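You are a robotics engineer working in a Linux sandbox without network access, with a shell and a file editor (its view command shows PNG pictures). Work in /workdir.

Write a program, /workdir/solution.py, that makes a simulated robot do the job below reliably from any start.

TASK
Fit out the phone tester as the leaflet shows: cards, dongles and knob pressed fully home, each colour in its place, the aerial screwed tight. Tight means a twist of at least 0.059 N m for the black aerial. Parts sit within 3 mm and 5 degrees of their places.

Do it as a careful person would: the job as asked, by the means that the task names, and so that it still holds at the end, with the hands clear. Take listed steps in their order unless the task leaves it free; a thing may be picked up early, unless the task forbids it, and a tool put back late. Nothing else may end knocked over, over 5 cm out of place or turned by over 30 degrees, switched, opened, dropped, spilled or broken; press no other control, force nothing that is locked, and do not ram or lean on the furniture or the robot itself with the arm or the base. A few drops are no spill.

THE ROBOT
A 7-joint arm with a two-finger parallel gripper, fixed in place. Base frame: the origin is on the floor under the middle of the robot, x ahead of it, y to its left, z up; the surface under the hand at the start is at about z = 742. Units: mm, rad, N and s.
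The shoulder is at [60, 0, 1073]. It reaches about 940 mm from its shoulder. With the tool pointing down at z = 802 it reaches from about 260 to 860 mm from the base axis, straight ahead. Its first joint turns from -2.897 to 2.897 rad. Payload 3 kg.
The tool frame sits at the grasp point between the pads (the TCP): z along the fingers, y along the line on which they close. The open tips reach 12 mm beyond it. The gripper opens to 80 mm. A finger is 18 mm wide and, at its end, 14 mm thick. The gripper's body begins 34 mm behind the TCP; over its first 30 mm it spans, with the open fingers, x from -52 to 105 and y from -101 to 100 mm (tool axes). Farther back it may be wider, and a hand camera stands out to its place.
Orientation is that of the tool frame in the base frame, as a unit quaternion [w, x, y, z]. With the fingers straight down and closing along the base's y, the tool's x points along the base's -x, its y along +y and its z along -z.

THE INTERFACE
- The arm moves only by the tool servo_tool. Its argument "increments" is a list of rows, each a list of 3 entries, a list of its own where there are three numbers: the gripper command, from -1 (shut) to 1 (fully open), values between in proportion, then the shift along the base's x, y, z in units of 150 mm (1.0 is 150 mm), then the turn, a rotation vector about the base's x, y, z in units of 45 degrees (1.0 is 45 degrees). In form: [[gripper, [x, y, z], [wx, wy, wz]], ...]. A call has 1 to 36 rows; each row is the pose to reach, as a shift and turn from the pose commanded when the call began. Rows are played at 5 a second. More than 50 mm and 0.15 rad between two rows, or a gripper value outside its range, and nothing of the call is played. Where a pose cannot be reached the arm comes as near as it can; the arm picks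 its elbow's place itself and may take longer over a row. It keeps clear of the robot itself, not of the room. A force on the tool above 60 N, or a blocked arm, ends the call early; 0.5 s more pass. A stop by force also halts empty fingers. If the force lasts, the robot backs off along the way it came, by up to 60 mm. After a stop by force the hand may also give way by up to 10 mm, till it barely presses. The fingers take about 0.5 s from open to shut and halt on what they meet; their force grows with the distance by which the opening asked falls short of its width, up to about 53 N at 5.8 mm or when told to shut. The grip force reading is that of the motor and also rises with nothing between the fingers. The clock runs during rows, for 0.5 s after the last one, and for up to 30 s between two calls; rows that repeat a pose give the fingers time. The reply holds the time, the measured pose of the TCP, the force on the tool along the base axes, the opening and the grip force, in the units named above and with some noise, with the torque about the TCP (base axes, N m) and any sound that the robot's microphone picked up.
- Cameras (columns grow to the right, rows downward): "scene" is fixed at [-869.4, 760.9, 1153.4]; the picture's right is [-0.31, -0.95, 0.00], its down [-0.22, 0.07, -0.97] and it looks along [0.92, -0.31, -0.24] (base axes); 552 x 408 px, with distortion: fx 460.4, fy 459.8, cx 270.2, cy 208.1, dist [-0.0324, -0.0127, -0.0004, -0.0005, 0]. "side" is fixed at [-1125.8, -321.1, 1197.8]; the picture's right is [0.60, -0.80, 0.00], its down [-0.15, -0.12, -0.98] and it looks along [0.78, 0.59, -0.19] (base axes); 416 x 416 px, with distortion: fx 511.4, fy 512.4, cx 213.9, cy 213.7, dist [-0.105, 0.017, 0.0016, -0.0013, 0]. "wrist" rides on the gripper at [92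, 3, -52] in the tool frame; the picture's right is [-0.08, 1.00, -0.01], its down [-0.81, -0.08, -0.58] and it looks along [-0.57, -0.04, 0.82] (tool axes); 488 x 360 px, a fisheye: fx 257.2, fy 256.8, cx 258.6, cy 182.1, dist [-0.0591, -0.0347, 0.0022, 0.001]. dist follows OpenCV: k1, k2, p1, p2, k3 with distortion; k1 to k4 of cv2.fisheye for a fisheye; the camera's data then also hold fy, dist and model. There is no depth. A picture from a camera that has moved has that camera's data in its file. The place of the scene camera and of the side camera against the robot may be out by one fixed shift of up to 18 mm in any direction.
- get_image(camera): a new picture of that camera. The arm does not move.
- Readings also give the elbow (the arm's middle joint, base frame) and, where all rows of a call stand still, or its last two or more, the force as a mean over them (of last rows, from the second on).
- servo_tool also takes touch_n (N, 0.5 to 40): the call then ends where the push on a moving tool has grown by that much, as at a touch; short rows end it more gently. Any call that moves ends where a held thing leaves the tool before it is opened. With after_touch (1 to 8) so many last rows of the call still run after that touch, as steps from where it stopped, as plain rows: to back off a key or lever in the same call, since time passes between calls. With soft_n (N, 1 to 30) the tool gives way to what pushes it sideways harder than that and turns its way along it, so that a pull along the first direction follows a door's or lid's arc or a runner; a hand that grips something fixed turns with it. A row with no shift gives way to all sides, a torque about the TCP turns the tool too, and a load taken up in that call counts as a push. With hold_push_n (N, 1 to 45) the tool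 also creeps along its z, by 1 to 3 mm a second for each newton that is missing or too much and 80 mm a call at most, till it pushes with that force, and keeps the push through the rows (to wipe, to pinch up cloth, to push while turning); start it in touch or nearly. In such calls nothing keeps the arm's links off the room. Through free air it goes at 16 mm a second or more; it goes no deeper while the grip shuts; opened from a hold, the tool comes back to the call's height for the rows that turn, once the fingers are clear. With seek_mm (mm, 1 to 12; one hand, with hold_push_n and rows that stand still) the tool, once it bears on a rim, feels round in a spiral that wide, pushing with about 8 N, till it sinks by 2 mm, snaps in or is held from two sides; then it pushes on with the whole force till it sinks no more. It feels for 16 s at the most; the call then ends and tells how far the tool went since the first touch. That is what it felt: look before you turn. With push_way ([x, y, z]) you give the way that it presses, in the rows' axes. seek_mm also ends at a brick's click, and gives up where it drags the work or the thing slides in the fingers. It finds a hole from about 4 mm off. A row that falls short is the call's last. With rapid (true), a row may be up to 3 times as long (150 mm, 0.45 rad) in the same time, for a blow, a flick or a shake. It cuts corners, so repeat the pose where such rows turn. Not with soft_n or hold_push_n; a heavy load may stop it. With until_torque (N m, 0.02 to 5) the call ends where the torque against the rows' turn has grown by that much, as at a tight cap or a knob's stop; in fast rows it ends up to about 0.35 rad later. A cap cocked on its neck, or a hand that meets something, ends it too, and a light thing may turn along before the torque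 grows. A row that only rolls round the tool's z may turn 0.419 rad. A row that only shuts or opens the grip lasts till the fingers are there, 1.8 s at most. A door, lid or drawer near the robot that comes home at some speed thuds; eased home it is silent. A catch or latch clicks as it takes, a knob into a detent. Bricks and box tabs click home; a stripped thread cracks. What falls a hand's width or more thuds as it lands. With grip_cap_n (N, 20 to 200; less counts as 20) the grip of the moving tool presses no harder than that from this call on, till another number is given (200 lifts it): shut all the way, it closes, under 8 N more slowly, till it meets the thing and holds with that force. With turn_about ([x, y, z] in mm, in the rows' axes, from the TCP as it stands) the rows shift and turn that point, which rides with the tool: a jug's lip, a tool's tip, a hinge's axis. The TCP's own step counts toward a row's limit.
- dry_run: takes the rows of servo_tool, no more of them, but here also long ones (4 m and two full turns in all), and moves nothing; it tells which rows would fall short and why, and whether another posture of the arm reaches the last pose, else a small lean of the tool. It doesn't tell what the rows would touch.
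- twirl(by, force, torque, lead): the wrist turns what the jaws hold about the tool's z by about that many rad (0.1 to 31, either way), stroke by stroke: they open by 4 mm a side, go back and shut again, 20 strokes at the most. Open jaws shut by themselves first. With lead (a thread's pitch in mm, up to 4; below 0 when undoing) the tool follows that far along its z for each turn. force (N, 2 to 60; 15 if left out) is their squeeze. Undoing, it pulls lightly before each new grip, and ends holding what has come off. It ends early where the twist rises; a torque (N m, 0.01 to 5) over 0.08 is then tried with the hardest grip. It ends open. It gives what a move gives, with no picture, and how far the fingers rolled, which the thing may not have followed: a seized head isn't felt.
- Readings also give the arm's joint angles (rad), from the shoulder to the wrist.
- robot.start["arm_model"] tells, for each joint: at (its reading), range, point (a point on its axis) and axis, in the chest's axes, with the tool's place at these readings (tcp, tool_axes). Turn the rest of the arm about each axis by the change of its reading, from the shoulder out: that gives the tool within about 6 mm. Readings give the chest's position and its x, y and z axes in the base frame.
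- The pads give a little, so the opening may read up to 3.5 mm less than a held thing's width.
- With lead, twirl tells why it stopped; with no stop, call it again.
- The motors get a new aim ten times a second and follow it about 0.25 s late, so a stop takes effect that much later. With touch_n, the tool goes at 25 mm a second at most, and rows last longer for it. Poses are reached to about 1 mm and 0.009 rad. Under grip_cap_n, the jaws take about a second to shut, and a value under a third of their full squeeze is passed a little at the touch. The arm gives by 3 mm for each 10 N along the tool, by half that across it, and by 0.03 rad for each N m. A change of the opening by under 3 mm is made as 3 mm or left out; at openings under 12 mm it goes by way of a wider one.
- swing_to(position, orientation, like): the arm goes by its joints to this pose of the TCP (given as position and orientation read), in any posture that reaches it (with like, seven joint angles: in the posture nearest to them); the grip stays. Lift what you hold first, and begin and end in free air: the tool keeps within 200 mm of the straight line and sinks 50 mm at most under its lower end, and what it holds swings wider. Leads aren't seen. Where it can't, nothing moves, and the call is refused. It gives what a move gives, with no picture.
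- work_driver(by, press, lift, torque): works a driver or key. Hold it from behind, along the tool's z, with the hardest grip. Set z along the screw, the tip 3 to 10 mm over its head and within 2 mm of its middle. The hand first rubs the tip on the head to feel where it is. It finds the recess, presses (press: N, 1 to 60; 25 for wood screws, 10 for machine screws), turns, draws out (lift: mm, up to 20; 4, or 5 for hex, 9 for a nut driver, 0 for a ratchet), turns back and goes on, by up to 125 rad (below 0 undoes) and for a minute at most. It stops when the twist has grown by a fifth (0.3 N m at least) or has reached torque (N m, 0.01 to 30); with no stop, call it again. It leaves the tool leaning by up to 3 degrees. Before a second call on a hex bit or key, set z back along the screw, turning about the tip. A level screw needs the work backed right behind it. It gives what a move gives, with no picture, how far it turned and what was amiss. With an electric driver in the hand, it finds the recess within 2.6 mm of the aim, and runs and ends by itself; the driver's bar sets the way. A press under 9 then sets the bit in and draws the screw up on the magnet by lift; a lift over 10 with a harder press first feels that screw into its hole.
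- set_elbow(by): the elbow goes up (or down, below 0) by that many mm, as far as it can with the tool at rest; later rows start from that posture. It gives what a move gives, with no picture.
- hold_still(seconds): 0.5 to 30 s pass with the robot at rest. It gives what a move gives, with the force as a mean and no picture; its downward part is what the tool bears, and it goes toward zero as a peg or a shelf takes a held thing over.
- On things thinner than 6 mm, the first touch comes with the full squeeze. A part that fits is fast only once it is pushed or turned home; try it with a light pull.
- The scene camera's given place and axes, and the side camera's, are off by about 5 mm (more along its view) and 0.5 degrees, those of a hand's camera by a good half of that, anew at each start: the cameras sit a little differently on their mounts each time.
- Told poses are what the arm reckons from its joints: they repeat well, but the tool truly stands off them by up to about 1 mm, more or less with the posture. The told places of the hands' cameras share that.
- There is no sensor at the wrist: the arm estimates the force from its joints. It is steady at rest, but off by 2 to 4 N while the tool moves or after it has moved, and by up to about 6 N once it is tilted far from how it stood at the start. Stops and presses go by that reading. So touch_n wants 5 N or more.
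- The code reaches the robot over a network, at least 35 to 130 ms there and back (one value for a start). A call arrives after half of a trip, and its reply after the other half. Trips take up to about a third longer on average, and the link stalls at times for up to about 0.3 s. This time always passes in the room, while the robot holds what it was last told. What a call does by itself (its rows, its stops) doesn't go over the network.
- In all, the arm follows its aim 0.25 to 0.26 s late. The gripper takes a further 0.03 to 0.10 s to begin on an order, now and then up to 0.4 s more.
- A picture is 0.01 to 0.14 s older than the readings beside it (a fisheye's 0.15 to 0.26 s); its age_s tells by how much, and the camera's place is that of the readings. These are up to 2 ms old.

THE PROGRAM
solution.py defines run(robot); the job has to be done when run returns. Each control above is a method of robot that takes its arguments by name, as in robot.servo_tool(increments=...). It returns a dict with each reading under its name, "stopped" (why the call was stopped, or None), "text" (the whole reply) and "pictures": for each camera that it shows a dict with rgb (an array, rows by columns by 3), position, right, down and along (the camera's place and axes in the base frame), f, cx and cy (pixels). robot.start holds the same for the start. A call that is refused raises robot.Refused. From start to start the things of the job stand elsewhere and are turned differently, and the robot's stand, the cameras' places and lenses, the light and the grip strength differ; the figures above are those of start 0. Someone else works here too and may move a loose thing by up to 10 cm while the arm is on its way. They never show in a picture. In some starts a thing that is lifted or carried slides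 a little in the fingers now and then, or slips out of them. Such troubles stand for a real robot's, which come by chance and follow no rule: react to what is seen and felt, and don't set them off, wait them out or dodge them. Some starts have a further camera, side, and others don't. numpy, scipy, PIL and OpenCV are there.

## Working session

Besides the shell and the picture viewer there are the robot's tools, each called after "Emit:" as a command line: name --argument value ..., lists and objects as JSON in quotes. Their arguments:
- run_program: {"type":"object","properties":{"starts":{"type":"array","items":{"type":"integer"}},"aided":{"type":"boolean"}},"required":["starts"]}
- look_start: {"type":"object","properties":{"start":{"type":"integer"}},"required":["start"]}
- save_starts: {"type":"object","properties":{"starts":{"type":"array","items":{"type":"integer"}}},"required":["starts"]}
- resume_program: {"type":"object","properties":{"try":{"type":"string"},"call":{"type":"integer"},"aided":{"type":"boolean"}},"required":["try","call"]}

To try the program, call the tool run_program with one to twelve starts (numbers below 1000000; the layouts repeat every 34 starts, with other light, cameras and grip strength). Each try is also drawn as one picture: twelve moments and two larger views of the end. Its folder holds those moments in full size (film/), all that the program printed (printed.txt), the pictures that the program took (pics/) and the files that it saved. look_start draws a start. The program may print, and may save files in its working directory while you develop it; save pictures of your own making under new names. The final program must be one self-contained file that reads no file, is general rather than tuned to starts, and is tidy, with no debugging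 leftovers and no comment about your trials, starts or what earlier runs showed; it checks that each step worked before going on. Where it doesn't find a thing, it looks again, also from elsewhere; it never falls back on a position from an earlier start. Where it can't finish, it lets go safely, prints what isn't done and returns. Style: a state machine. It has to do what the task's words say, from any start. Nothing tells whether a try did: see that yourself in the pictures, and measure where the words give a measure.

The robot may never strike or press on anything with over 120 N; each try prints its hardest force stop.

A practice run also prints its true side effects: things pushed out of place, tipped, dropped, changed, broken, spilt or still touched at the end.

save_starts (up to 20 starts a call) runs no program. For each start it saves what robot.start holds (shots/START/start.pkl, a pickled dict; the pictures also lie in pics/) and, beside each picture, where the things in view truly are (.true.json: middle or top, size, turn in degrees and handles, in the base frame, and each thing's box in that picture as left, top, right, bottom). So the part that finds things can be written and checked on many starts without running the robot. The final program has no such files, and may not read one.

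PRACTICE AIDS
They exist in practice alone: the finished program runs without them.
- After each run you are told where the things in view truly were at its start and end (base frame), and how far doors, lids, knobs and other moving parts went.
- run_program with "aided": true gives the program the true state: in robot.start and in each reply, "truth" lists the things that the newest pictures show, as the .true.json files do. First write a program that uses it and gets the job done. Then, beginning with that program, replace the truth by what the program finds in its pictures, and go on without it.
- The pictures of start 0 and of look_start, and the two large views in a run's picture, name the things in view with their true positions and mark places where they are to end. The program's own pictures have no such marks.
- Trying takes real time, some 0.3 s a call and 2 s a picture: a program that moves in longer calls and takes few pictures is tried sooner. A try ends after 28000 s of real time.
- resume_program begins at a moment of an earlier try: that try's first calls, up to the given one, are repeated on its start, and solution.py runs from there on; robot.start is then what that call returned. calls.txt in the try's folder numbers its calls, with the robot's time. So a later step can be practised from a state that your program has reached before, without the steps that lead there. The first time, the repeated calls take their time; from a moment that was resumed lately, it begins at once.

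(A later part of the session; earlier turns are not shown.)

```bash
cd /workdir; cat src/70_job.py
```

```text
# ---------------------------------------------------------------------------------------------
# The job
# ---------------------------------------------------------------------------------------------

TIGHTENING_TORQUE = 0.09
MOST_SETBACKS = 7

# Aim in the tester's frame, turn from straight ahead, pitch and distance of the survey's views.
SURVEY = (((0, 90, 0), 0, 0.3, 400), ((-130, -30, 0), 50, -0.2, 330), ((0, 0, BOARD), 80, 0.3, 220),
          ((0, 0, BOARD), 0, -0.4, 190), ((0, 0, BOARD), -70, 0, 200), ((130, -30, 0), -50, -0.2, 330),
          ((0, 0, 0), 0, -0.25, 380))


class State(Enum):
    LOCATE = auto()
    SURVEY = auto()
    INVENTORY = auto()
    CHOOSE = auto()
    FIND = auto()
    PICK = auto()
    CARRY = auto()
    INSERT = auto()
    PRESS = auto()
    SCREW = auto()
    RECOVER = auto()
    WITHDRAW = auto()
    END = auto()


class Job:
    """Each state is a method of its name, which returns the next state or raises a Setback."""

    def __init__(self, robot):
        self.arm, self.scene, self.state = Arm(robot), Scene(), State.LOCATE
        self.leaflet, self.views = None, []
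        self.part, self.grasp, self.place = None, None, None
        self.setbacks = Counter()

    def run(self):
        while self.state is not State.END:
            try:
                self.state = getattr(self, self.state.name.lower())()
            except (Setback, self.arm.robot.Refused) as setback:
                print(f"{self.state.name} {self.part.name if self.part else 'bench'}: {setback}")
                self.setbacks[self.part] += 1
                if self.state is State.WITHDRAW:
                    self.state = State.END
                elif self.setbacks[self.part] < MOST_SETBACKS:
                    self.state = State.RECOVER
                else:
                    self.state = State.WITHDRAW
        left = [part.name for part in self.pending] if self.scene.parts else ["everything"]
        print(f"Not done: {', '.join(left)}." if left else "The tester is fitted out.")

    # Means that the states share

    @property
    def pending(self):
        return [part for part in self.scene.parts if part.status is not Status.FITTED]

    @property
    def holding(self):
        return self.part is not None and self.part.status is Status.HELD

    def space(self, part=None):
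        return Space(self.arm, self.scene, part)

    def follow(self, route):
        if not route:
            raise Setback("there is no free way")
        self.arm.move(*route)
        self.arm.raise_elbow()

    def travel(self, goal):
        self.follow(self.space().route(goal, self.grasp if self.holding else None))

    def look(self, target, turn, pitch, distance):
        """A view of the target, from as nearly that side as there is room for. Each setback
        moves the viewpoint a little."""
        arm, space = self.arm, self.space()
        arm.jaws(WIDE_OPEN)
        heading = self.scene.tester.yaw + QUARTER + turn + 0.25 * np.sin(2 * self.setbacks[self.part])
        changes = itertools.product(np.arange(-180, 180, 20) * DEG, (0, 0.2, -0.2, 0.4, 0.6), (0, 50, 120))
        route = None
        for swerve, tilt, back in sorted(changes, key=lambda change: np.abs(change) @ (1, 2, 0.006)):
            axes = hand_axes(heading + swerve, pitch + tilt)
            gaze = Pose(target - axes @ arm.camera.world((0, 0, distance + back)), axes)
            route = space.gap(gaze, WIDE_OPEN) > 18 and space.route(gaze)
            if route:
                break
        self.follow(route)
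        return arm.view()

    def look_round(self, target, distance):
        turns = np.array([-95, 0, 95]) * DEG * np.sign(self.arm.posture(self.arm.pose).roll)
        return [self.look(target, turn, 0, distance) for turn in turns]

    def hover(self, tool, opening):
        """Goes over the part and checks that it is still there. Gives the tool's pose for it."""
        part = self.part
        self.arm.jaws(opening + 18)
        self.travel(backed_off(tool))
        found = refit([self.arm.view()], part.pose, part.kind.outline, Pose.level(tool.origin),
                      doubt(1.5, 1.5), self.scene.bodies(part))
        shift = found.pose.origin - part.pose.origin
        if found.support > 0.35 and length(shift) < 3.5:
            part.pose, tool = part.pose.shifted(shift / 2), tool.shifted(shift / 2)
        elif found.visible > 20 and not self.setbacks[part]:
            raise Setback("it is not where it was")
        self.arm.jaws(opening)
        return tool

    def close_in(self, tool):
        if self.arm.move(tool, stride=5, touch_n=10):
            raise Setback("the hand met something")
        self.arm.settle(tool)

    def let_go(self, status):
        self.part.pose, self.part.status = self.arm.pose.carrying(self.grasp.held), status
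        self.arm.jaws(self.grasp.opening)
        self.arm.move(backed_off(self.arm.pose), stride=10, rest=1)

    # The states

    def locate(self):
        """Finds the tester, looking round the robot if it is not in sight."""
        arm, self.scene = self.arm, Scene()
        first = bearing(arm.pose.origin - arm.shoulder)
        tester = spot_tester(arm.view())
        for turn in np.array([0, -40, 40, -80, -120]) * DEG:
            if tester is None:
                spot = arm.shoulder + 430 * towards(first + turn)
                spot[2] = ROUGH_BENCH_HEIGHT + 300
                self.travel(Pose(spot, hand_axes(first + turn)))
                tester = spot_tester(arm.view())
        if tester is None:
            raise Setback("the tester was not found")
        self.scene.tester = tester
        return State.SURVEY

    def survey(self):
        """Views the bench from all sides, and sets the camera's mount right on the tester."""
        scene, tester = self.scene, self.scene.tester
        self.views, self.leaflet = [], None
        for aim, turn, pitch, distance in SURVEY:
            self.views.append(self.look(tester.world(aim), turn * DEG, pitch, distance))
            if self.leaflet is None:
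                self.leaflet = find_leaflet(self.views[0], tester).sure("the leaflet")
                scene.fixtures = [Body(sheet_of(self.leaflet), SHEET)]
        for spread, wide in ((doubt(8, 8, 6, yaw=1.5, size=0.02), True), (doubt(1, 1, 1), False)):
            fits = [fit([view], tester, tester_outline, spread, wide=wide) for view in self.views]
            traces = [found.traces[0] for found in fits if found.support > 0.7]
            if len(traces) < 4:
                raise Setback("the tester was not seen well")
            tester = calibrate(traces, tester, self.arm.mount)
        self.leaflet = find_leaflet(self.views[0], tester).sure("the leaflet")
        scene.tester = tester
        scene.fixtures = [Body(sheet_of(self.leaflet), SHEET), Body(tester, TESTER_CASE),
                          Body(tester, TESTER_FITTINGS)]
        return State.INVENTORY

    def inventory(self):
        """Reads the leaflet, and lists each part with where it is and where it belongs."""
        scene, tester, views, parts = self.scene, self.scene.tester, self.views, []
        views.append(self.look(sheet_of(self.leaflet).world((*PLAN_MIDDLE, 0)),
                               wrap(self.leaflet.yaw - tester.yaw), 0.15, 240))
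        white, plan = read_plan(views[-1], self.leaflet)

        def add(kind, name, pose, spot, turn=0.0, colour=None):
            paints = [colour if paint is None else white / PAPER * paint for paint in kind.paints]
            home = Place(tester.child((*spot, kind.home), turn), kind.turns,
                         tester.scale * (kind.mouth - kind.home))
            parts.append(Part(kind, name, paints, home, pose))

        def screens():
            return scene.fixtures + [Body(part.pose, part.kind.solids) for part in parts]

        for kind in (CARD, DONGLE):
            rack = find_rack(views, tester, kind, screens()).sure(f"the {kind.name}s' rack")
            stock = read_rack(views, rack, kind, white)
            scene.fixtures.append(Body(rack, kind.rack))
            scene.seats[kind] = [Place(pose, 2, rack.scale * (kind.rack[0].high[2] - kind.rest))
                                 for pose, _ in stock.values()]
            for name, spot, turn in plan[kind]:
                pose, colour = stock[name]
                add(kind, f"{name} {kind.name}", pose, spot, turn, colour)
        for kind, spot in ((KNOB, SHAFT), (AERIAL, STUD)):
            found = find_standing(views, tester.child(kind.rest * UP), 380, kind, screens())
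            add(kind, kind.name, found.sure(f"the {kind.name}", 0.55), spot)
        scene.fixtures.append(Body(parts[-1].pose.child(-AERIAL.rest * UP), AERIAL_STAND))
        scene.seats[AERIAL] = [Place(parts[-1].pose, AERIAL.turns, 0)]
        scene.parts = parts
        return State.CHOOSE

    def choose(self):
        """Chooses the part of the leaflet's present step to deal with next, and how."""
        pending = self.pending
        for part in sorted(pending, key=lambda part: (part.status is not Status.LOST,
                                                      not part.sits_in(part.home),
                                                      not self.scene.is_loose(part))):
            self.part, space = part, self.space(part)
            if part.status is Status.LOST:
                return State.FIND
            if part.sits_in(part.home):
                return State.SCREW if part.kind is AERIAL else State.PRESS
            leg = part.kind is pending[0].kind and space.way_home(part.pose)
            leg = leg or self.scene.is_loose(part) and space.way_aside()
            if leg:
                self.grasp, self.place = leg
                return State.PICK
        if pending:
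            self.part = pending[0]
            raise Setback("there is no room to grasp it")
        return State.WITHDRAW

    def find(self):
        """Looks for a part round where it was last, and then all over the bench."""
        part, tester, bodies = self.part, self.scene.tester, self.scene.bodies()

        def ground(point):
            return replace(tester, origin=np.append(point[:2], tester.origin[2]))

        all_over = [tester.world((x, -30, 0)) for x in (-150, 150)]
        for aims, distance, half_width in (([part.pose.origin], 290, 160), (all_over, 360, 380)):
            views = [view for aim in aims for view in self.look_round(ground(aim).origin, distance)]
            rough = find_part(views, ground(np.mean(aims, axis=0)), half_width, part, bodies)
            middle = rough.pose.world(part.kind.middle)
            found = find_part(views + self.look_round(middle, 190), ground(middle), 65, part, bodies)
            self.note = rough.support, found.support
            if found.support > 0.45:
                part.pose, part.status = found.pose, Status.WAITING
                return State.CHOOSE
        raise Setback("it was not found")

    def pick(self):
        """Takes the part, and lifts it off its seat."""
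        arm, part, grasp = self.arm, self.part, self.grasp
        tool = self.hover(part.pose.holder(grasp.held), grasp.opening)
        self.close_in(backed_off(tool, 4 * grasp.shallow))
        if grasp.shallow:
            arm.move(backed_off(tool, -4), stride=1, touch_n=5)
        offset = (part.pose.within(arm.pose).origin - grasp.held.origin) * (1, 0, 1)
        arm.jaws(0)
        if not -4 < arm.opening - grasp.width < 3.5:
            raise Setback("the jaws did not close on it")
        self.grasp, part.status = replace(grasp, held=grasp.held.shifted(offset)), Status.HELD
        arm.move(tool.raised(HOVER), stride=8, rest=1)
        return State.CARRY

    def carry(self):
        """Brings the part over its place, and looks whether it has slid in the fingers."""
        arm, grasp, place = self.arm, self.grasp, self.place
        self.travel(self.space().placing(grasp, place)[1].raised(place.depth + 16))
        view = arm.view()
        found = refit([view], view.tool.carrying(grasp.held), grasp.kind.outline, view.tool,
                      doubt(x=2, y=0.3, z=2.5, pitch=5))
        held = found.pose.within(view.tool)
        if found.support > 0.6 and length(held.origin - grasp.held.origin) > 5:
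            self.grasp = replace(grasp, held=held)
        return State.INSERT

    def insert(self):
        """Feels the part into its place. In its home, a push fit is pressed till it snaps."""
        arm, part, place = self.arm, self.part, self.place
        _, tool = self.space().placing(self.grasp, place)
        self.close_in(tool.raised(place.depth + 6))
        unloaded, arm.snapped = arm.force, False
        arm.move(tool.raised(-4), stride=1.5, touch_n=6)
        if place.depth and not arm.snapped and arm.pose.origin[2] > tool.origin[2] + 2 and not arm.seek():
            raise Setback("it did not go in")
        push_fit = place is part.home and part.kind is not AERIAL
        if push_fit and not arm.snapped:
            arm.press(unloaded, 44, tool.origin[2] - 4)
        self.let_go(Status.FITTED if arm.snapped else Status.LOST if push_fit else Status.WAITING)
        return State.CHOOSE

    def press(self):
        """Presses a part that stands in its home with the shut fingertips."""
        arm, part = self.arm, self.part
        tool = self.space(part).over(part.home.pose.world(part.kind.top * UP) + FINGERTIP * UP, 0)
        arm.jaws(0)
        self.travel(tool.raised(part.home.depth + 12))
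        unloaded, arm.snapped = arm.force, False
        arm.move(tool.raised(-4), stride=1.5, touch_n=6)
        arm.press(unloaded, 48, tool.origin[2] - 4)
        height = arm.pose.origin[2] - tool.origin[2]
        arm.move(tool.raised(HOVER), stride=10)
        if not arm.snapped and abs(height) > 1.5:
            raise Setback("it did not go home")
        part.pose, part.status = part.home.pose, Status.FITTED
        return State.CHOOSE

    def screw(self):
        """Turns the aerial on its stud till it takes the torque."""
        arm, part = self.arm, self.part
        tool = self.space(part).over(part.home.pose.world(AERIAL.grip * UP), 20)
        self.hover(tool, 20)
        self.close_in(tool)
        for _ in range(5):
            if arm.twirl(10, TIGHTENING_TORQUE, THREAD_PITCH):
                part.pose, part.status = part.home.pose, Status.FITTED
                arm.jaws(24)
                arm.move(arm.pose.raised(HOVER), stride=10)
                return State.CHOOSE
            arm.settle(tool)
        raise Setback("it did not get tight")

    def recover(self):
        """Backs off. A part that is still held is tried again, any other is looked for."""
        arm, part = self.arm, self.part
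        if part is None:
            return State.LOCATE
        if self.holding and arm.opening < 1:
            back = part.pose.origin - arm.pose.origin
            part.pose = replace(part.pose, origin=arm.pose.origin + unit(back) * min(length(back), 80))
        if not self.holding or arm.opening < 1:
            part.status = Status.LOST
            arm.jaws(max(arm.asked_opening, min(arm.opening + 12, WIDE_OPEN)))
        if arm.pose.origin[2] < self.scene.tester.origin[2] + 130:
            arm.move(backed_off(arm.pose), stride=8)
        return State.CARRY if self.holding else State.FIND

    def withdraw(self):
        """Sets down what is still held, and takes the hand clear."""
        arm, tester = self.arm, self.scene.tester
        if self.holding:
            arm.move(arm.pose.raised(tester.origin[2] - arm.pose.origin[2]), stride=3, touch_n=6)
            self.let_go(Status.LOST)
        if tester:
            spot = tester.world((0, -100, 250))
            self.travel(Pose(spot, hand_axes(bearing(spot - arm.shoulder))))
        return State.END


def run(robot):
    Job(robot).run()
```

```bash
cd /workdir; cat src/50_arm.py src/60_plan.py
```

```text
# ---------------------------------------------------------------------------------------------
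# The arm
# ---------------------------------------------------------------------------------------------

WIDE_OPEN = 80.0
UPPER_ARM, LOWER_ARM, FOREARM_KINK = 326.6, 392.8, 12.1 * DEG
HAND_LENGTH, WRIST_OFFSET = 207.0, 88.0
ARM_SPANS = (240.0, 716.5)
MOST_ROWS = 36


def hand_axes(heading, pitch=0.0):
    """Fingers down and the camera facing the heading; a positive pitch raises its gaze."""
    return rotation(heading * UP) @ rotation((0, -pitch, 0)) @ np.diag([-1.0, 1.0, -1.0])


@dataclass(frozen=True, eq=False)
class Posture:
    """How the arm stands, with its elbow up, for a pose of the tool."""
    forearm: Pose
    roll: float      # of the last joint, from the middle of its range
    slack: float     # from the arm's limits: positive with a margin, -1 at them


class Arm:
    """Moves the robot by poses of its tool, and keeps its latest reading."""

    def __init__(self, robot):
        self.robot, self.reading, self.mount = robot, robot.start, Mount()
        model = robot.start["arm_model"]
        self.shoulder = np.add(robot.start["chest position"], model["point"][1])
        self.middle_roll, self.most_roll = np.mean(model["range"][6]), np.ptp(model["range"][6]) / 2
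        self.camera = told_camera(robot.start["pictures"]["wrist"]).within(self.pose)
        self.asked_opening = WIDE_OPEN
        self.snapped = False

    @property
    def pose(self):
        return tool_pose(self.reading)

    @property
    def opening(self):
        return self.reading["width"]

    @property
    def force(self):
        return np.array(self.reading.get("mean force", self.reading["ft_force"]), float)

    def posture(self, tool):
        x, y, z = tool.axes.T
        along = flange = tool.origin - HAND_LENGTH * z - self.shoulder
        for _ in range(3):
            outward = unit(along - (along @ z) * z)
            wrist = flange - WRIST_OFFSET * outward
            span = length(wrist)
            cosine = (LOWER_ARM ** 2 + span ** 2 - UPPER_ARM ** 2) / (2 * LOWER_ARM * span)
            dip = np.arccos(min(cosine, 1)) - np.arcsin(wrist[2] / span) + FOREARM_KINK
            axes = rotation(bearing(wrist) * UP) @ rotation((0, dip, 0))
            along = axes[:, 0]
        roll = wrap(np.arctan2(along @ y, -along @ x) - self.middle_roll)
        _, aside, above = z @ axes
        slack = min(span - ARM_SPANS[0], (ARM_SPANS[1] - span) / 3, (self.most_roll - abs(roll)) / 0.08 - 1,
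                    max(-0.25 - above, abs(aside) - 0.5) / 0.1)
        return Posture(Pose(self.shoulder + wrist, axes), roll, slack)

    def upright_between(self, start, goal):
        """The pose with the fingers down that lies half way between two poses."""
        point = (start.origin + goal.origin) / 2
        roll = (self.posture(start).roll + self.posture(goal).roll) / 2
        return Pose(point, hand_axes(bearing(point - self.shoulder) - roll - self.middle_roll))

    def path(self, waypoints, stride, turn):
        """Poses from the first waypoint on, turning the way that the last joint allows."""
        poses = []
        for start, goal in zip(waypoints, waypoints[1:]):
            tilt, shift = swing(start.axes[:, 2], goal.axes[:, 2]), goal.origin - start.origin
            first, last, untwisted = (self.posture(pose).roll for pose in
                                      (start, goal, Pose(goal.origin, rotation(tilt) @ start.axes)))
            twist = last - first - wrap(untwisted - first)
            count = int(max(length(shift) / stride, np.hypot(length(tilt), twist) / turn)) + 1
            poses += [Pose(start.origin + share * shift,
                           rotation(share * tilt) @ start.axes @ rotation(share * twist * UP))
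                      for share in np.arange(1, count + 1) / count]
        return poses

    def rows(self, poses, since):
        return [[2 * self.asked_opening / WIDE_OPEN - 1, ((pose.origin - since.origin) / 150).tolist(),
                 (rotation_vector(pose.axes @ since.axes.T) / (45 * DEG)).tolist()] for pose in poses]

    def can_follow(self, waypoints):
        poses = self.path([self.pose, *waypoints], 150, 0.5)
        return "would fall short" not in self.robot.dry_run(increments=self.rows(poses, self.pose))

    def note(self, reading):
        """Keeps a reading, and gives the reason why its call was stopped, if it was."""
        self.reading = reading
        self.snapped |= "snap" in str(reading.get("heard"))
        return reading["stopped"] or ""

    def move(self, *waypoints, stride=35.0, rest=2, **touch):
        """Goes through the waypoints. With touch_n, tells whether it stopped at a touch."""
        since = self.pose
        poses = self.path([since, *waypoints], stride, 0.14)
        poses += poses[-1:] * rest
        for first in range(0, len(poses), MOST_ROWS):
            some = poses[first:first + MOST_ROWS]
            stopped = self.note(self.robot.servo_tool(increments=self.rows(some, since), **touch))
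            if any(key.startswith("out of reach") for key in self.reading):
                raise Setback("the arm fell short")
            if "left the tool" in stopped:
                raise Setback("it slipped out of the fingers")
            if stopped and not touch:
                raise Setback(f"the arm was {stopped}")
            if stopped:
                return True
            since = some[-1]
        return False

    def settle(self, goal):
        """Takes out what is left of the way to a pose."""
        for _ in range(2):
            left = goal.within(self.pose)
            if length(left.origin) > 0.4 or length(rotation_vector(left.axes)) > 0.006:
                self.move(goal, stride=10)

    def raise_elbow(self):
        """Puts the elbow back up if it has wandered to one side."""
        if abs(self.posture(self.pose).forearm.local(self.reading["elbow"])[1]) > 70:
            self.note(self.robot.set_elbow(by=300))

    def jaws(self, opening):
        if opening != self.asked_opening:
            self.asked_opening = float(opening)
            self.move(self.pose, rest=1)

    def view(self):
        picture = self.robot.get_image(camera="wrist")["pictures"]["wrist"]
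        return View(picture, told_camera(picture).holder(self.camera), self.opening, self.mount)

    def seek(self):
        """Feels round for the hole under the held thing, and tells whether it found one."""
        stopped = self.note(self.robot.servo_tool(increments=self.rows([self.pose] * 3, self.pose),
                                                  hold_push_n=10, seek_mm=5, push_way=[0, 0, -1]))
        return self.snapped or "it sank" in stopped

    def press(self, unloaded, most_force, lowest):
        """Presses down in steps, giving way sideways, till something snaps; then eases off."""
        start, asked = self.pose.origin, np.zeros(3)
        for _ in range(30):
            load = self.force - unloaded
            if self.snapped or load[2] > most_force or self.pose.origin[2] < lowest:
                break
            step = np.append(0.12 * load[:2], -2.0)
            asked += step
            self.move(self.pose.shifted(step))
        self.move(self.pose.shifted(self.pose.origin - start - asked), stride=5)

    def twirl(self, angle, torque, lead):
        """Screws down what stands between the jaws, and tells whether that took the torque."""
        return "rose to the torque" in self.note(
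            self.robot.twirl(by=angle, force=30, torque=torque, lead=lead))


# ---------------------------------------------------------------------------------------------
# Choosing grasps, places and routes that keep clear of everything
# ---------------------------------------------------------------------------------------------

HOVER = 35.0
STEPS = (CARD, DONGLE, KNOB, AERIAL)
SPARE_SPOTS = [(x, y, 0) for y in (-120, -165) for x in (-45, 105, -110, 30)]


@dataclass(frozen=True, eq=False)
class Place:
    pose: Pose       # of a part that sits there
    turns: int       # in so many equal turns it may sit there
    depth: float     # by so much it sinks in


class Status(Enum):
    WAITING = auto()
    HELD = auto()
    LOST = auto()
    FITTED = auto()


@dataclass(eq=False)
class Part:
    kind: Kind
    name: str
    paints: list
    home: Place
    pose: Pose       # where it was last known to be
    status: Status = Status.WAITING

    def sits_in(self, place):
        offset = self.pose.origin - place.pose.origin
        return length(offset[:2]) < 3 and offset[2] < place.depth + 1 and self.pose.tilt < 10 * DEG


class Scene:
    """What is known of the things on the bench."""

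    def __init__(self):
        self.tester, self.fixtures, self.parts = None, [], []
        self.seats = {kind: [] for kind in STEPS}

    def bodies(self, without=None, done=()):
        """All but one part; parts of the steps that are taken as done are in their homes."""
        return self.fixtures + [
            Body(part.home.pose if part.kind in done else part.pose, part.kind.solids)
            for part in self.parts
            if part is not without and part.status in (Status.WAITING, Status.FITTED)]

    def is_loose(self, part):
        return not any(part.sits_in(place) for place in (part.home, *self.seats[part.kind]))

    def standing_places(self, kind):
        spots = [Place(self.tester.child(spot), kind.turns, 0) for spot in SPARE_SPOTS]
        return spots if kind.is_round else self.seats[kind]

    def lying_places(self, kind):
        half = max(solid.half[1] for solid in kind.solids)
        for spot, yaw, side in itertools.product(SPARE_SPOTS, np.arange(0, 360, 30) * DEG, (-1, 1)):
            middle = self.tester.child(spot + half * UP, yaw)
            lying = middle.turned(side * QUARTER * middle.axes[:, 0], middle.origin)
            yield Place(lying.child(-kind.middle), 1, 0)


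@dataclass(frozen=True, eq=False)
class Grasp:
    kind: Kind
    held: Pose       # the part within the tool's frame
    width: float
    shallow: bool    # the fingers have to go down to what the part lies on

    @property
    def opening(self):
        return round(self.width) + 12


def way_out(tool):
    """The most upward direction in which open jaws can leave what is between them."""
    return unit(UP - tool.axes[2, 1] * tool.axes[:, 1])


def backed_off(tool, distance=HOVER):
    return tool.shifted(distance * way_out(tool))


def least(scored):
    return min(scored, key=lambda entry: entry[0], default=(np.inf, None))


class Space:
    """The free room for the arm while it deals with one part."""
    PLENTY = 25.0

    def __init__(self, arm, scene, part=None, done=()):
        self.arm, self.scene, self.part = arm, scene, part
        self.bench = scene.tester.origin[2] if scene.tester else ROUGH_BENCH_HEIGHT
        self.points = np.vstack([np.empty((0, 3))]
                                + [body.surface() for body in scene.bodies(part, done)])
        self.camera = (Box(*(arm.camera.world((0, 0, -8))[:, None] + (0, 0))),)

    def gap_to(self, body, margin=0.0):
        corners, reach = body.corners(), self.PLENTY + margin
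        low, high = corners.min(axis=0), corners.max(axis=0)
        near = self.points[self.points[:, 2] > low[2] - reach]
        near = near[((near > low - reach) & (near < high + reach)).all(axis=1)]
        return min(body.distance(near).min(initial=reach), low[2] - self.bench) - margin

    def gap(self, tool, opening, grasp=None, slack=0.0):
        """The room round the arm, and round what it holds; negative if it cannot be there."""
        posture = self.arm.posture(tool)
        bodies = [(Body(tool, HAND), 1.5), (Body(tool, self.camera), CAMERA_RADIUS),
                  (Body(tool, fingers(round(opening))), 0), (Body(posture.forearm, FOREARM), 0)]
        if grasp:
            bodies.append((Body(tool.carrying(grasp.held), grasp.kind.solids), 0))
        gap = self.PLENTY if posture.slack > slack else -1.0
        for body, margin in bodies:
            if gap > 0:
                gap = min(gap, self.gap_to(body, margin))
        return gap

    def awkwardness(self, tool, opening):
        """Small for a roomy pose with the wrist in mid range, infinite for an impossible one."""
        if self.gap(tool, opening) < 0.2 or self.arm.posture(tool.raised(80)).slack < -0.5:
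            return np.inf
        tightness = 4 / max(self.gap(backed_off(tool, 2), opening), 0.2)
        posture = self.arm.posture(tool)
        return tightness + (posture.roll / self.arm.most_roll) ** 6 + 0.5 * max(1 - posture.slack, 0)

    def route(self, goal, grasp=None):
        """Waypoints to the goal, over whatever stands between, or None."""
        arm, start = self.arm, self.arm.pose
        for upright, rise in itertools.product((False, True), range(0, 250, 12)):
            level = min(start.origin[2], goal.origin[2]) + rise
            first, last = (pose.raised(max(level - pose.origin[2], 0)) for pose in (start, goal))
            over = [first, arm.upright_between(first, last), last] if upright else [first, last]
            if (all(self.gap(pose, arm.opening, grasp, -1) > 10
                    for pose in over + arm.path(over, 15, 0.12))
                    and arm.can_follow([*over, goal])):
                return [*over, goal]
        return None

    def grasps(self, pose):
        """(awkwardness, grasp) for the ways to take the part at this pose, the best first."""
        kind, size, stands = self.part.kind, pose.scale, pose.tilt < 12 * DEG
        sides = 4 if not kind.is_round else kind.turns if stands else 2
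        found = {}
        for height, side, pitch in itertools.product([kind.grip] if stands else kind.fallen_grips,
                                                     range(sides), np.arange(-110, 111, 5) * DEG):
            heading = 2 * np.pi * side / sides + kind.is_round * bearing(pose.axes[2])
            by_edges = sides == 4 and side % 2
            tool = pose.carrying(Pose(size * height * UP, hand_axes(heading, pitch))).child(-kind.inset * UP)
            lean = np.arccos(np.clip(-tool.axes[2, 2], -1, 1))
            if lean > 55 * DEG or abs(tool.axes[2, 1]) > 0.7:
                continue
            grasp = Grasp(kind, pose, size * kind.widths[by_edges], False)
            bite = np.abs(way_out(tool) @ tool.axes) @ (9, 0, FINGERTIP)
            while not stands and bite > 1 and self.gap_to(Body(tool, fingers(grasp.opening))) < 0.3:
                tool, bite = backed_off(tool, 1), bite - 1
            cost = (self.awkwardness(tool, grasp.opening) + 2 * np.hypot(pitch, lean)
                    + 2 * by_edges + max(2.5 - bite, 0))
            alike = (height, pitch, side if sides <= 4 else 0)
            if cost < found.get(alike, [np.inf])[0]:
                found[alike] = cost, replace(grasp, held=pose.within(tool), shallow=bite < 6)
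        return sorted(found.values(), key=lambda entry: entry[0])

    def placing(self, grasp, place):
        """The awkwardness and the tool's pose for the best way to set a held part in a place."""
        tools = [place.pose.child(yaw=2 * np.pi * turn / place.turns).holder(grasp.held)
                 for turn in range(place.turns)]
        return least((self.awkwardness(tool, grasp.opening), tool) for tool in tools)

    def best_grasp(self, grasps, place):
        """The best of these grasps for bringing the part to a place, or None."""
        best = np.inf, None
        if self.gap_to(Body(place.pose.raised(place.depth + 4), self.part.kind.solids)) > 3:
            for cost, grasp in grasps:
                if cost < best[0]:
                    best = least([best, (cost + self.placing(grasp, place)[0], grasp)])
        return best[1]

    def leg(self, grasps, places, leads_on):
        """The grasp and the first of these places to bring the part to, if it leads on."""
        for place in places:
            grasp = self.best_grasp(grasps, place)
            if grasp and leads_on(place):
                return grasp, place
        return None

    def way_home(self, pose):
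        """The first leg from a pose: home, or to a place where the part can be taken anew."""
        home = self.part.home
        return self.leg(self.grasps(pose), [home, *self.scene.standing_places(self.part.kind)],
                        lambda place: place is home or self.best_grasp(self.grasps(place.pose), home))

    def way_aside(self):
        """A leg to a spare spot, if the part would be shut in once the others are fitted."""
        kind, pose = self.part.kind, self.part.pose
        later = Space(self.arm, self.scene, self.part, STEPS[:STEPS.index(kind) + 1])
        if later.way_home(pose):
            return None
        places = itertools.chain(self.scene.standing_places(kind), self.scene.lying_places(kind))
        return self.leg(self.grasps(pose), places, lambda place: later.way_home(place.pose))

    def over(self, point, opening):
        """The roomiest pose of the tool at a point. It leans only if it has to."""
        outward = towards(bearing(point - self.arm.shoulder))
        for lean in np.arange(0, 9, 0.5) * DEG:
            tools = [Pose(point, rotation(lean * np.cross(outward, UP)) @ hand_axes(heading))
                     for heading in self.scene.tester.yaw + np.arange(0, 360, 15) * DEG]
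            cost, tool = least((self.awkwardness(tool, opening), tool) for tool in tools)
            if cost < np.inf:
                return tool
        raise Setback("there is no room for the hand over it")
```

```bash
cd /workdir; cat src/00_head.py src/10_geometry.py src/20_models.py
```

```text
"""Fits out the phone tester as its leaflet shows: cards, dongles, knob, aerial.

Everything is found with the wrist camera, by fitting the outlines of simple solids to the
pictures. A state machine (class Job, at the end) takes the parts one by one, and checks each
step by sight, force, depth or sound. Units: mm, rad, N and s.
"""
import itertools
from collections import Counter
from dataclasses import dataclass, replace
from enum import Enum, auto
from functools import lru_cache
from typing import Callable

import cv2
import numpy as np
from scipy.ndimage import gaussian_filter
from scipy.optimize import linear_sum_assignment
from scipy.spatial.transform import Rotation

UP = np.array([0.0, 0.0, 1.0])
QUARTER = np.pi / 2
DEG = np.pi / 180


class Setback(Exception):
    """A step did not work out."""


# ---------------------------------------------------------------------------------------------
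# Geometry
# ---------------------------------------------------------------------------------------------

def rotation(vector):
    return cv2.Rodrigues(np.array(vector, float))[0]


def rotation_vector(axes):
    return Rotation.from_matrix(axes).as_rotvec()


def wrap(angle):
    return (angle + np.pi) % (2 * np.pi) - np.pi


def length(vectors):
    return np.linalg.norm(vectors, axis=-1)


def unit(vectors):
    return vectors / (length(vectors)[..., None] + 1e-9)


def towards(heading):
    return np.stack([np.cos(heading), np.sin(heading), np.zeros_like(heading)], axis=-1)


def bearing(vector):
    return float(np.arctan2(vector[1], vector[0]))


def swing(start, end):
    """The rotation vector of the shortest turn from one direction to another."""
    across = np.cross(start, end)
    return unit(across) * np.arctan2(length(across), np.dot(start, end))


@dataclass(frozen=True, eq=False)
class Pose:
    """A frame. Coordinates in it are nominal ones, which its scale turns into mm."""
    origin: np.ndarray
    axes: np.ndarray
    scale: float = 1.0

    @staticmethod
    def level(origin, yaw=0.0, scale=1.0):
        return Pose(np.array(origin, float), rotation(yaw * UP), scale)

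    @property
    def yaw(self):
        return bearing(self.axes[:, 0])

    @property
    def tilt(self):
        return length(swing(UP, self.axes[:, 2])) if self.axes[2, 2] > -0.99 else np.pi

    def world(self, points):
        return self.origin + self.scale * np.asarray(points, float) @ self.axes.T

    def local(self, points):
        return (points - self.origin) @ self.axes / self.scale

    def child(self, offset=(0, 0, 0), yaw=0.0):
        return Pose(self.world(offset), self.axes @ rotation(yaw * UP), self.scale)

    def shifted(self, shift):
        return replace(self, origin=self.origin + shift)

    def raised(self, height):
        return self.shifted(height * UP)

    def turned(self, vector, about):
        turn = rotation(vector)
        return Pose(about + turn @ (self.origin - about), turn @ self.axes, self.scale)

    def nudged(self, step):
        """Moved by (shift, rotation vector, growth), all in its own axes."""
        return Pose(self.origin + self.axes @ step[:3], self.axes @ rotation(step[3:6]),
                    self.scale * (1 + step[6]))

    def carrying(self, inner):
        """The pose of something that is given in this frame."""
        return Pose(self.origin + self.axes @ inner.origin, self.axes @ inner.axes, inner.scale)

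    def holder(self, inner):
        """The frame within which this pose is inner."""
        axes = self.axes @ inner.axes.T
        return Pose(self.origin - axes @ inner.origin, axes)

    def within(self, outer):
        """This pose, given in another frame."""
        return Pose((self.origin - outer.origin) @ outer.axes, outer.axes.T @ self.axes, self.scale)


@dataclass(frozen=True, eq=False)
class Edges:
    """Points on edges. tone weighs the colour step from outside to inside; zero takes any."""
    points: np.ndarray
    along: np.ndarray
    outward: np.ndarray
    tone: np.ndarray

    @staticmethod
    def of(points, along, outward, tone):
        return Edges(*(np.broadcast_to(np.asarray(column, float), np.shape(points))
                       for column in (points, along, outward, tone)))

    @staticmethod
    def line(start, end, outward, tone, spacing):
        start, end = np.array(start, float), np.array(end, float)
        count = int(np.clip(length(end - start) / spacing, 2, 24))
        shares = np.arange(1, count + 1)[:, None] / (count + 1)
        return Edges.of(start + shares * (end - start), unit(end - start), outward, tone)

    @staticmethod
    def polygon(corners, height, tone, spacing):
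        """A level polygon whose corners run anticlockwise."""
        corners = [np.array([x, y, height], float) for x, y in corners]
        return Edges.join(Edges.line(a, b, unit(np.cross(b - a, UP)), tone, spacing)
                          for a, b in zip(corners, corners[1:] + corners[:1]))

    @staticmethod
    def join(several):
        columns = zip(*((e.points, e.along, e.outward, e.tone) for e in several))
        return Edges(*(np.vstack(column) for column in columns))

    def only(self, keep):
        return Edges(self.points[keep], self.along[keep], self.outward[keep], self.tone[keep])

    def placed(self, pose):
        return Edges(pose.world(self.points), self.along @ pose.axes.T, self.outward @ pose.axes.T,
                     self.tone)


ANY_TONE = (0, 0, 0)
DARKER = (-0.4, -0.4, -0.2)
BLUER = (-1.6, 0, 2.0)


def rectangle(x, y, width, depth):
    return [(x + i * width / 2, y + j * depth / 2) for i, j in ((-1, -1), (1, -1), (1, 1), (-1, 1))]


class Box:
    def __init__(self, xs, ys, zs):
        self.low, self.high = np.sort(np.array([xs, ys, zs], float), axis=1).T
        self.middle, self.half = (self.low + self.high) / 2, (self.high - self.low) / 2
        self.corners = np.array(list(itertools.product(xs, ys, zs)), float)

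    @staticmethod
    def upright(width, depth, foot, top, x=0.0, y=0.0):
        return Box((x - width / 2, x + width / 2), (y - depth / 2, y + depth / 2), (foot, top))

    def distance(self, points):
        beyond = np.abs(points - self.middle) - self.half
        return length(np.maximum(beyond, 0)) + np.minimum(beyond.max(axis=-1), 0)

    def surface(self, spacing):
        ticks = [np.linspace(a, b, int((b - a) / spacing) + 2) for a, b in zip(self.low, self.high)]
        points = np.stack(np.meshgrid(*ticks), axis=-1).reshape(-1, 3)
        return points[self.distance(points) > -1e-6]

    def entry(self, eye, rays, margin=0.0):
        """The multiple of each ray at which it meets the box; infinite if it misses."""
        rays = rays + 1e-9
        first, second = (self.low - margin - eye) / rays, (self.high + margin - eye) / rays
        enter, leave = np.minimum(first, second).max(-1), np.maximum(first, second).min(-1)
        return np.where((enter < leave) & (leave > 0), enter, np.inf)

    def hides(self, eye, points, margin):
        return self.entry(eye, points - eye, margin) < 1

    def outline(self, eye, tone=ANY_TONE, spacing=2.5):
        lines, basis = [], np.eye(3)
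        for axis, i, j in itertools.product(range(3), (-1, 1), (-1, 1)):
            one, other = i * basis[axis - 1], j * basis[axis - 2]
            middle = self.middle + (one + other) * self.half
            if ((eye - middle) @ one > 0) != ((eye - middle) @ other > 0):
                half = basis[axis] * self.half
                lines.append(Edges.line(middle - half, middle + half, one + other, tone, spacing))
        return Edges.join(lines)


class Cylinder(Box):
    """An upright cylinder, which may taper. It hides what its bounding box hides."""

    def __init__(self, radius, foot, top, top_radius=None):
        super().__init__((-radius, radius), (-radius, radius), (foot, top))
        self.ends = ((radius, foot), (top_radius or radius, top))

    def surface(self, spacing):
        ring = towards(np.arange(12) * np.pi / 6)
        foot, top = (radius * ring + height * UP for radius, height in self.ends)
        return np.linspace(foot, top, int(2 * self.half[2] / spacing) + 2).reshape(-1, 3)

    def outline(self, eye, tone=ANY_TONE, spacing=2.5):
        lines = []
        for (radius, height), face in zip(self.ends, (-1, 1)):
            ring = towards(np.arange(0, 2 * np.pi, spacing / radius))
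            ring = ring[(ring @ eye > radius) != (face * (eye[2] - height) > 0)]
            lines.append(Edges.of(radius * ring + height * UP, np.cross(UP, ring),
                                  ring + face * UP, tone))
        if length(eye[:2]) > 2 * self.half[0]:
            for side in (-1, 1):
                out = towards(bearing(eye) + side * np.arccos(self.half[0] / length(eye[:2])))
                foot, top = (radius * out + height * UP for radius, height in self.ends)
                lines.append(Edges.line(foot, top, out, tone, spacing))
        return Edges.join(lines)


@dataclass(frozen=True, eq=False)
class Body:
    """Solids at a pose."""
    pose: Pose
    solids: tuple

    def corners(self):
        return self.pose.world(np.vstack([solid.corners for solid in self.solids]))

    def surface(self, spacing=5.0):
        return self.pose.world(np.vstack([solid.surface(spacing) for solid in self.solids]))

    def distance(self, points):
        points = self.pose.local(points)
        return self.pose.scale * np.min([solid.distance(points) for solid in self.solids], axis=0)

    def entry(self, eye, rays, margin=0.0):
        eye, rays = self.pose.local(eye), rays @ self.pose.axes / self.pose.scale
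        return np.min([solid.entry(eye, rays, margin) for solid in self.solids], axis=0)

    def hides(self, eye, points):
        return self.entry(eye, points - eye, 1.5) < 1


def outline_of(solids, tone=ANY_TONE, spacing=2.5):
    """A function that gives the outline of these solids as an eye sees it."""
    def outline(eye):
        lines = []
        for solid in solids:
            edges = solid.outline(eye, tone, spacing)
            for other in solids:
                if other is not solid:
                    edges = edges.only(~other.hides(eye, edges.points, 0.2))
            lines.append(edges)
        return Edges.join(lines)
    return outline


# ---------------------------------------------------------------------------------------------
# The things of the job at their nominal size. Each frame has its origin under the thing's middle.
# ---------------------------------------------------------------------------------------------

ROUGH_BENCH_HEIGHT = 742.0

# The tester: x runs along its rows of sockets, y from the dongles' row to the cards' row.
BOARD = 26.2
BOARD_SIZE = (192.0, 122.0)
COLUMNS = (-76.0, -40.0, -4.0, 32.0)
CARD_ROW, DONGLE_ROW = 30.0, -34.0
SHAFT, STUD = (74.0, -30.0), (74.0, 36.0)
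CARD_SOCKETS = tuple(Box.upright(9.2, 37.7, BOARD, BOARD + 9.4, x, CARD_ROW) for x in COLUMNS)
USB_SOCKETS = tuple(Box.upright(11.2, 18.7, BOARD, BOARD + 10.2, x, DONGLE_ROW) for x in COLUMNS)
TESTER_CASE = (Box.upright(200, 130, 0, BOARD), Box.upright(240, 24, 0, 5))
TESTER_FITTINGS = (*CARD_SOCKETS, *USB_SOCKETS, Box.upright(8, 8, BOARD, BOARD + 16.5, *SHAFT),
                   Box.upright(8, 8, BOARD, BOARD + 15, *STUD))

# The racks: y runs along the row of seats.
SEATS = (-69.0, -23.0, 23.0, 69.0)
CARD_RACK = (Box.upright(55.7, 183.6, 0, 24.3),)
DONGLE_RACK = (Box.upright(39.7, 183.5, 0, 16.5),)

# The leaflet: x runs along its foot; its drawings are given on the leaning sheet.
LEAFLET_SLOPE = 60 * DEG
SHEET = (Box((-224, 224), (0, 325), (-2, 0)),)
PLAN_MIDDLE, PLAN_SCALE = (134.75, 73.5), 0.6
DARK_DRAWINGS = (rectangle(*PLAN_MIDDLE, 119.5, 78),
                 [(-99, 81), (-99, 69), (1, 23), (46, 66), (46, 78), (-55, 122)],
                 [(-212, 218), (-142, 188), (-112, 215), (-112, 223), (-177, 252)])


# Colours as they look beside paper of this brightness.
PAPER = 235
CARD_COLOURS = {"green": (53, 105, 70), "red": (140, 56, 58),
                "black": (52, 53, 55), "blue": (58, 84, 145)}
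DONGLE_COLOURS = {"yellow": (200, 172, 60), "orange": (198, 104, 54),
                  "white": (215, 215, 210), "purple": (98, 66, 140)}
BLACK, WHITE, GOLD, STEEL = (45, 45, 46), (215, 215, 205), (175, 130, 50), (170, 172, 180)


@dataclass(frozen=True, eq=False)
class Kind:
    """A kind of part. It stands along z, and is widest along x; a card's tab is at +x."""
    name: str
    solids: tuple
    paints: tuple        # of the solids; None is the part's own colour
    outline: Callable
    grip: float          # height of the grasp point over the foot of a part that stands,
    fallen_grips: tuple  # and of one that has fallen over
    widths: tuple        # between the jaws, when they close along y and along x
    turns: int           # in so many equal turns it fits its place
    rest: float          # height of its foot over the bench where it waits,
    mouth: float         # where it first meets its place on the tester,
    home: float          # and where it is fully home
    inset: float = 0.0   # how far beyond the TCP the grasp point lies
    rack: tuple = ()
    palette: dict = None

    @property
    def top(self):
        return self.solids[0].high[2]

    @property
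    def middle(self):
        return self.top / 2 * UP

    @property
    def is_round(self):
        return self.widths[0] == self.widths[1]


def ring(radius, height, tone, count):
    ways = towards(np.linspace(0, 2 * np.pi, count, endpoint=False))
    return Edges.of(radius * ways + height * UP, np.cross(UP, ways), ways, tone)


def knob_outline(_eye):
    """The knob's side mirrors the bench, but its top is bluer."""
    return ring(10.2, 15.7, BLUER, 30)


CARD_SOLIDS = (Box.upright(40.2, 6.9, 39.3, 48.8), Box((13.3, 20.2), (-3.7, 3.7), (38, 49.6)),
               Box.upright(39.4, 1.6, 9, 39.3), Box.upright(30, 1.6, 0, 9))
DONGLE_SOLIDS = (Box.upright(17.5, 8.2, 10.8, 48.9), Box.upright(12, 4.5, 0, 10.8))
AERIAL_SOLIDS = (Cylinder(4.6, 31, 77, 3.8), Cylinder(5.7, 9, 31), Cylinder(6.8, 0, 9))

CARD = Kind("card", CARD_SOLIDS, (None, WHITE, None, GOLD), outline_of(CARD_SOLIDS),
            grip=44.5, fallen_grips=(44,), widths=(7, 40), turns=1,
            rest=4.3, mouth=BOARD + 9.4, home=BOARD + 1, rack=CARD_RACK, palette=CARD_COLOURS)
DONGLE = Kind("dongle", DONGLE_SOLIDS, (None, STEEL), outline_of(DONGLE_SOLIDS),
              grip=43, fallen_grips=(38, 28), widths=(9, 18), turns=2,
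              rest=6.5, mouth=BOARD + 10.2, home=BOARD + 1, rack=DONGLE_RACK,
              palette=DONGLE_COLOURS)
KNOB = Kind("knob", (Cylinder(11, 0, 16),), (STEEL,), knob_outline,
            grip=11, fallen_grips=(11,), widths=(21.5, 21.5), turns=24,
            rest=0, mouth=BOARD + 16.5, home=BOARD + 4.5, inset=6.5)
AERIAL = Kind("aerial", AERIAL_SOLIDS, (BLACK, BLACK, GOLD), outline_of(AERIAL_SOLIDS[:2], DARKER),
              grip=68, fallen_grips=(42, 56, 68), widths=(8.5, 8.5), turns=24,
              rest=5, mouth=BOARD + 15, home=BOARD + 6)
AERIAL_STAND = (Cylinder(16, 0, 4),)
THREAD_PITCH = 0.7


def top_rim(box, tone, spacing):
    return Edges.polygon(rectangle(*box.middle[:2], *2 * box.half[:2]), box.high[2], tone, spacing)


def tester_outline(eye):
    """The blue board has little red in it, and more blue than its chips."""
    lines = [Edges.polygon(rectangle(0, 0, *BOARD_SIZE), BOARD, (-1, 0, 0), 9)]
    for x, slot, usb in zip(COLUMNS, CARD_SOCKETS, USB_SOCKETS):
        rim = top_rim(slot, (1, 0, 0), 3)
        lines += [rim.only(((eye - rim.points) * rim.outward).sum(axis=1) < 0),
                  top_rim(usb, (1, 0, 0), 3),
                  Edges.polygon(rectangle(x + 14.8, 3.8, 12.6, 12.5), BOARD, (1, 0, -1), 4)]
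    edges = Edges.join(lines)
    covered = np.any([box.hides(eye, edges.points, 1) for box in CARD_SOCKETS + USB_SOCKETS], axis=0)
    return edges.only(~covered | (edges.points[:, 2] > BOARD + 1))


def sheet_of(leaflet):
    return replace(leaflet, axes=leaflet.axes @ rotation((LEAFLET_SLOPE, 0, 0)))


def leaflet_outline(_eye):
    flat = Edges.join(Edges.polygon(corners, 0, DARKER, 6) for corners in DARK_DRAWINGS)
    return flat.placed(sheet_of(Pose.level((0, 0, 0))))


# The hand, in the tool's frame, and the forearm, along whose x the wrist lies.
FINGERTIP = 11.5


@lru_cache
def fingers(opening):
    inner = opening / 2
    steps = (((0, 14), (-6, FINGERTIP)), ((3, 20), (-14, -6)), ((3, 26), (-36, -14)))
    return tuple(Box((-9.5, 9.5), side * (inner + np.array(ys)), zs)
                 for side in (-1, 1) for ys, zs in steps)


PALM = (Box((-21, 21), (-97, 97), (-42, -35)), Box((-26, 26), (-101, 101), (-100, -41)))
HAND = (*PALM, Box((-52, 0), (-23, 23), (-90, -45)), Box((-72, 0), (-72, 72), (-130, -98)),
        Box((-55, 55), (-55, 55), (-260, -100)),
        Box((0, 70), (-14, 14), (-125, -75)), Box((70, 100), (-14, 14), (-100, -58)))
CAMERA_RADIUS = 18.0
FOREARM = (Box((-280, 55), (-130, 130), (-60, 60)),)
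```

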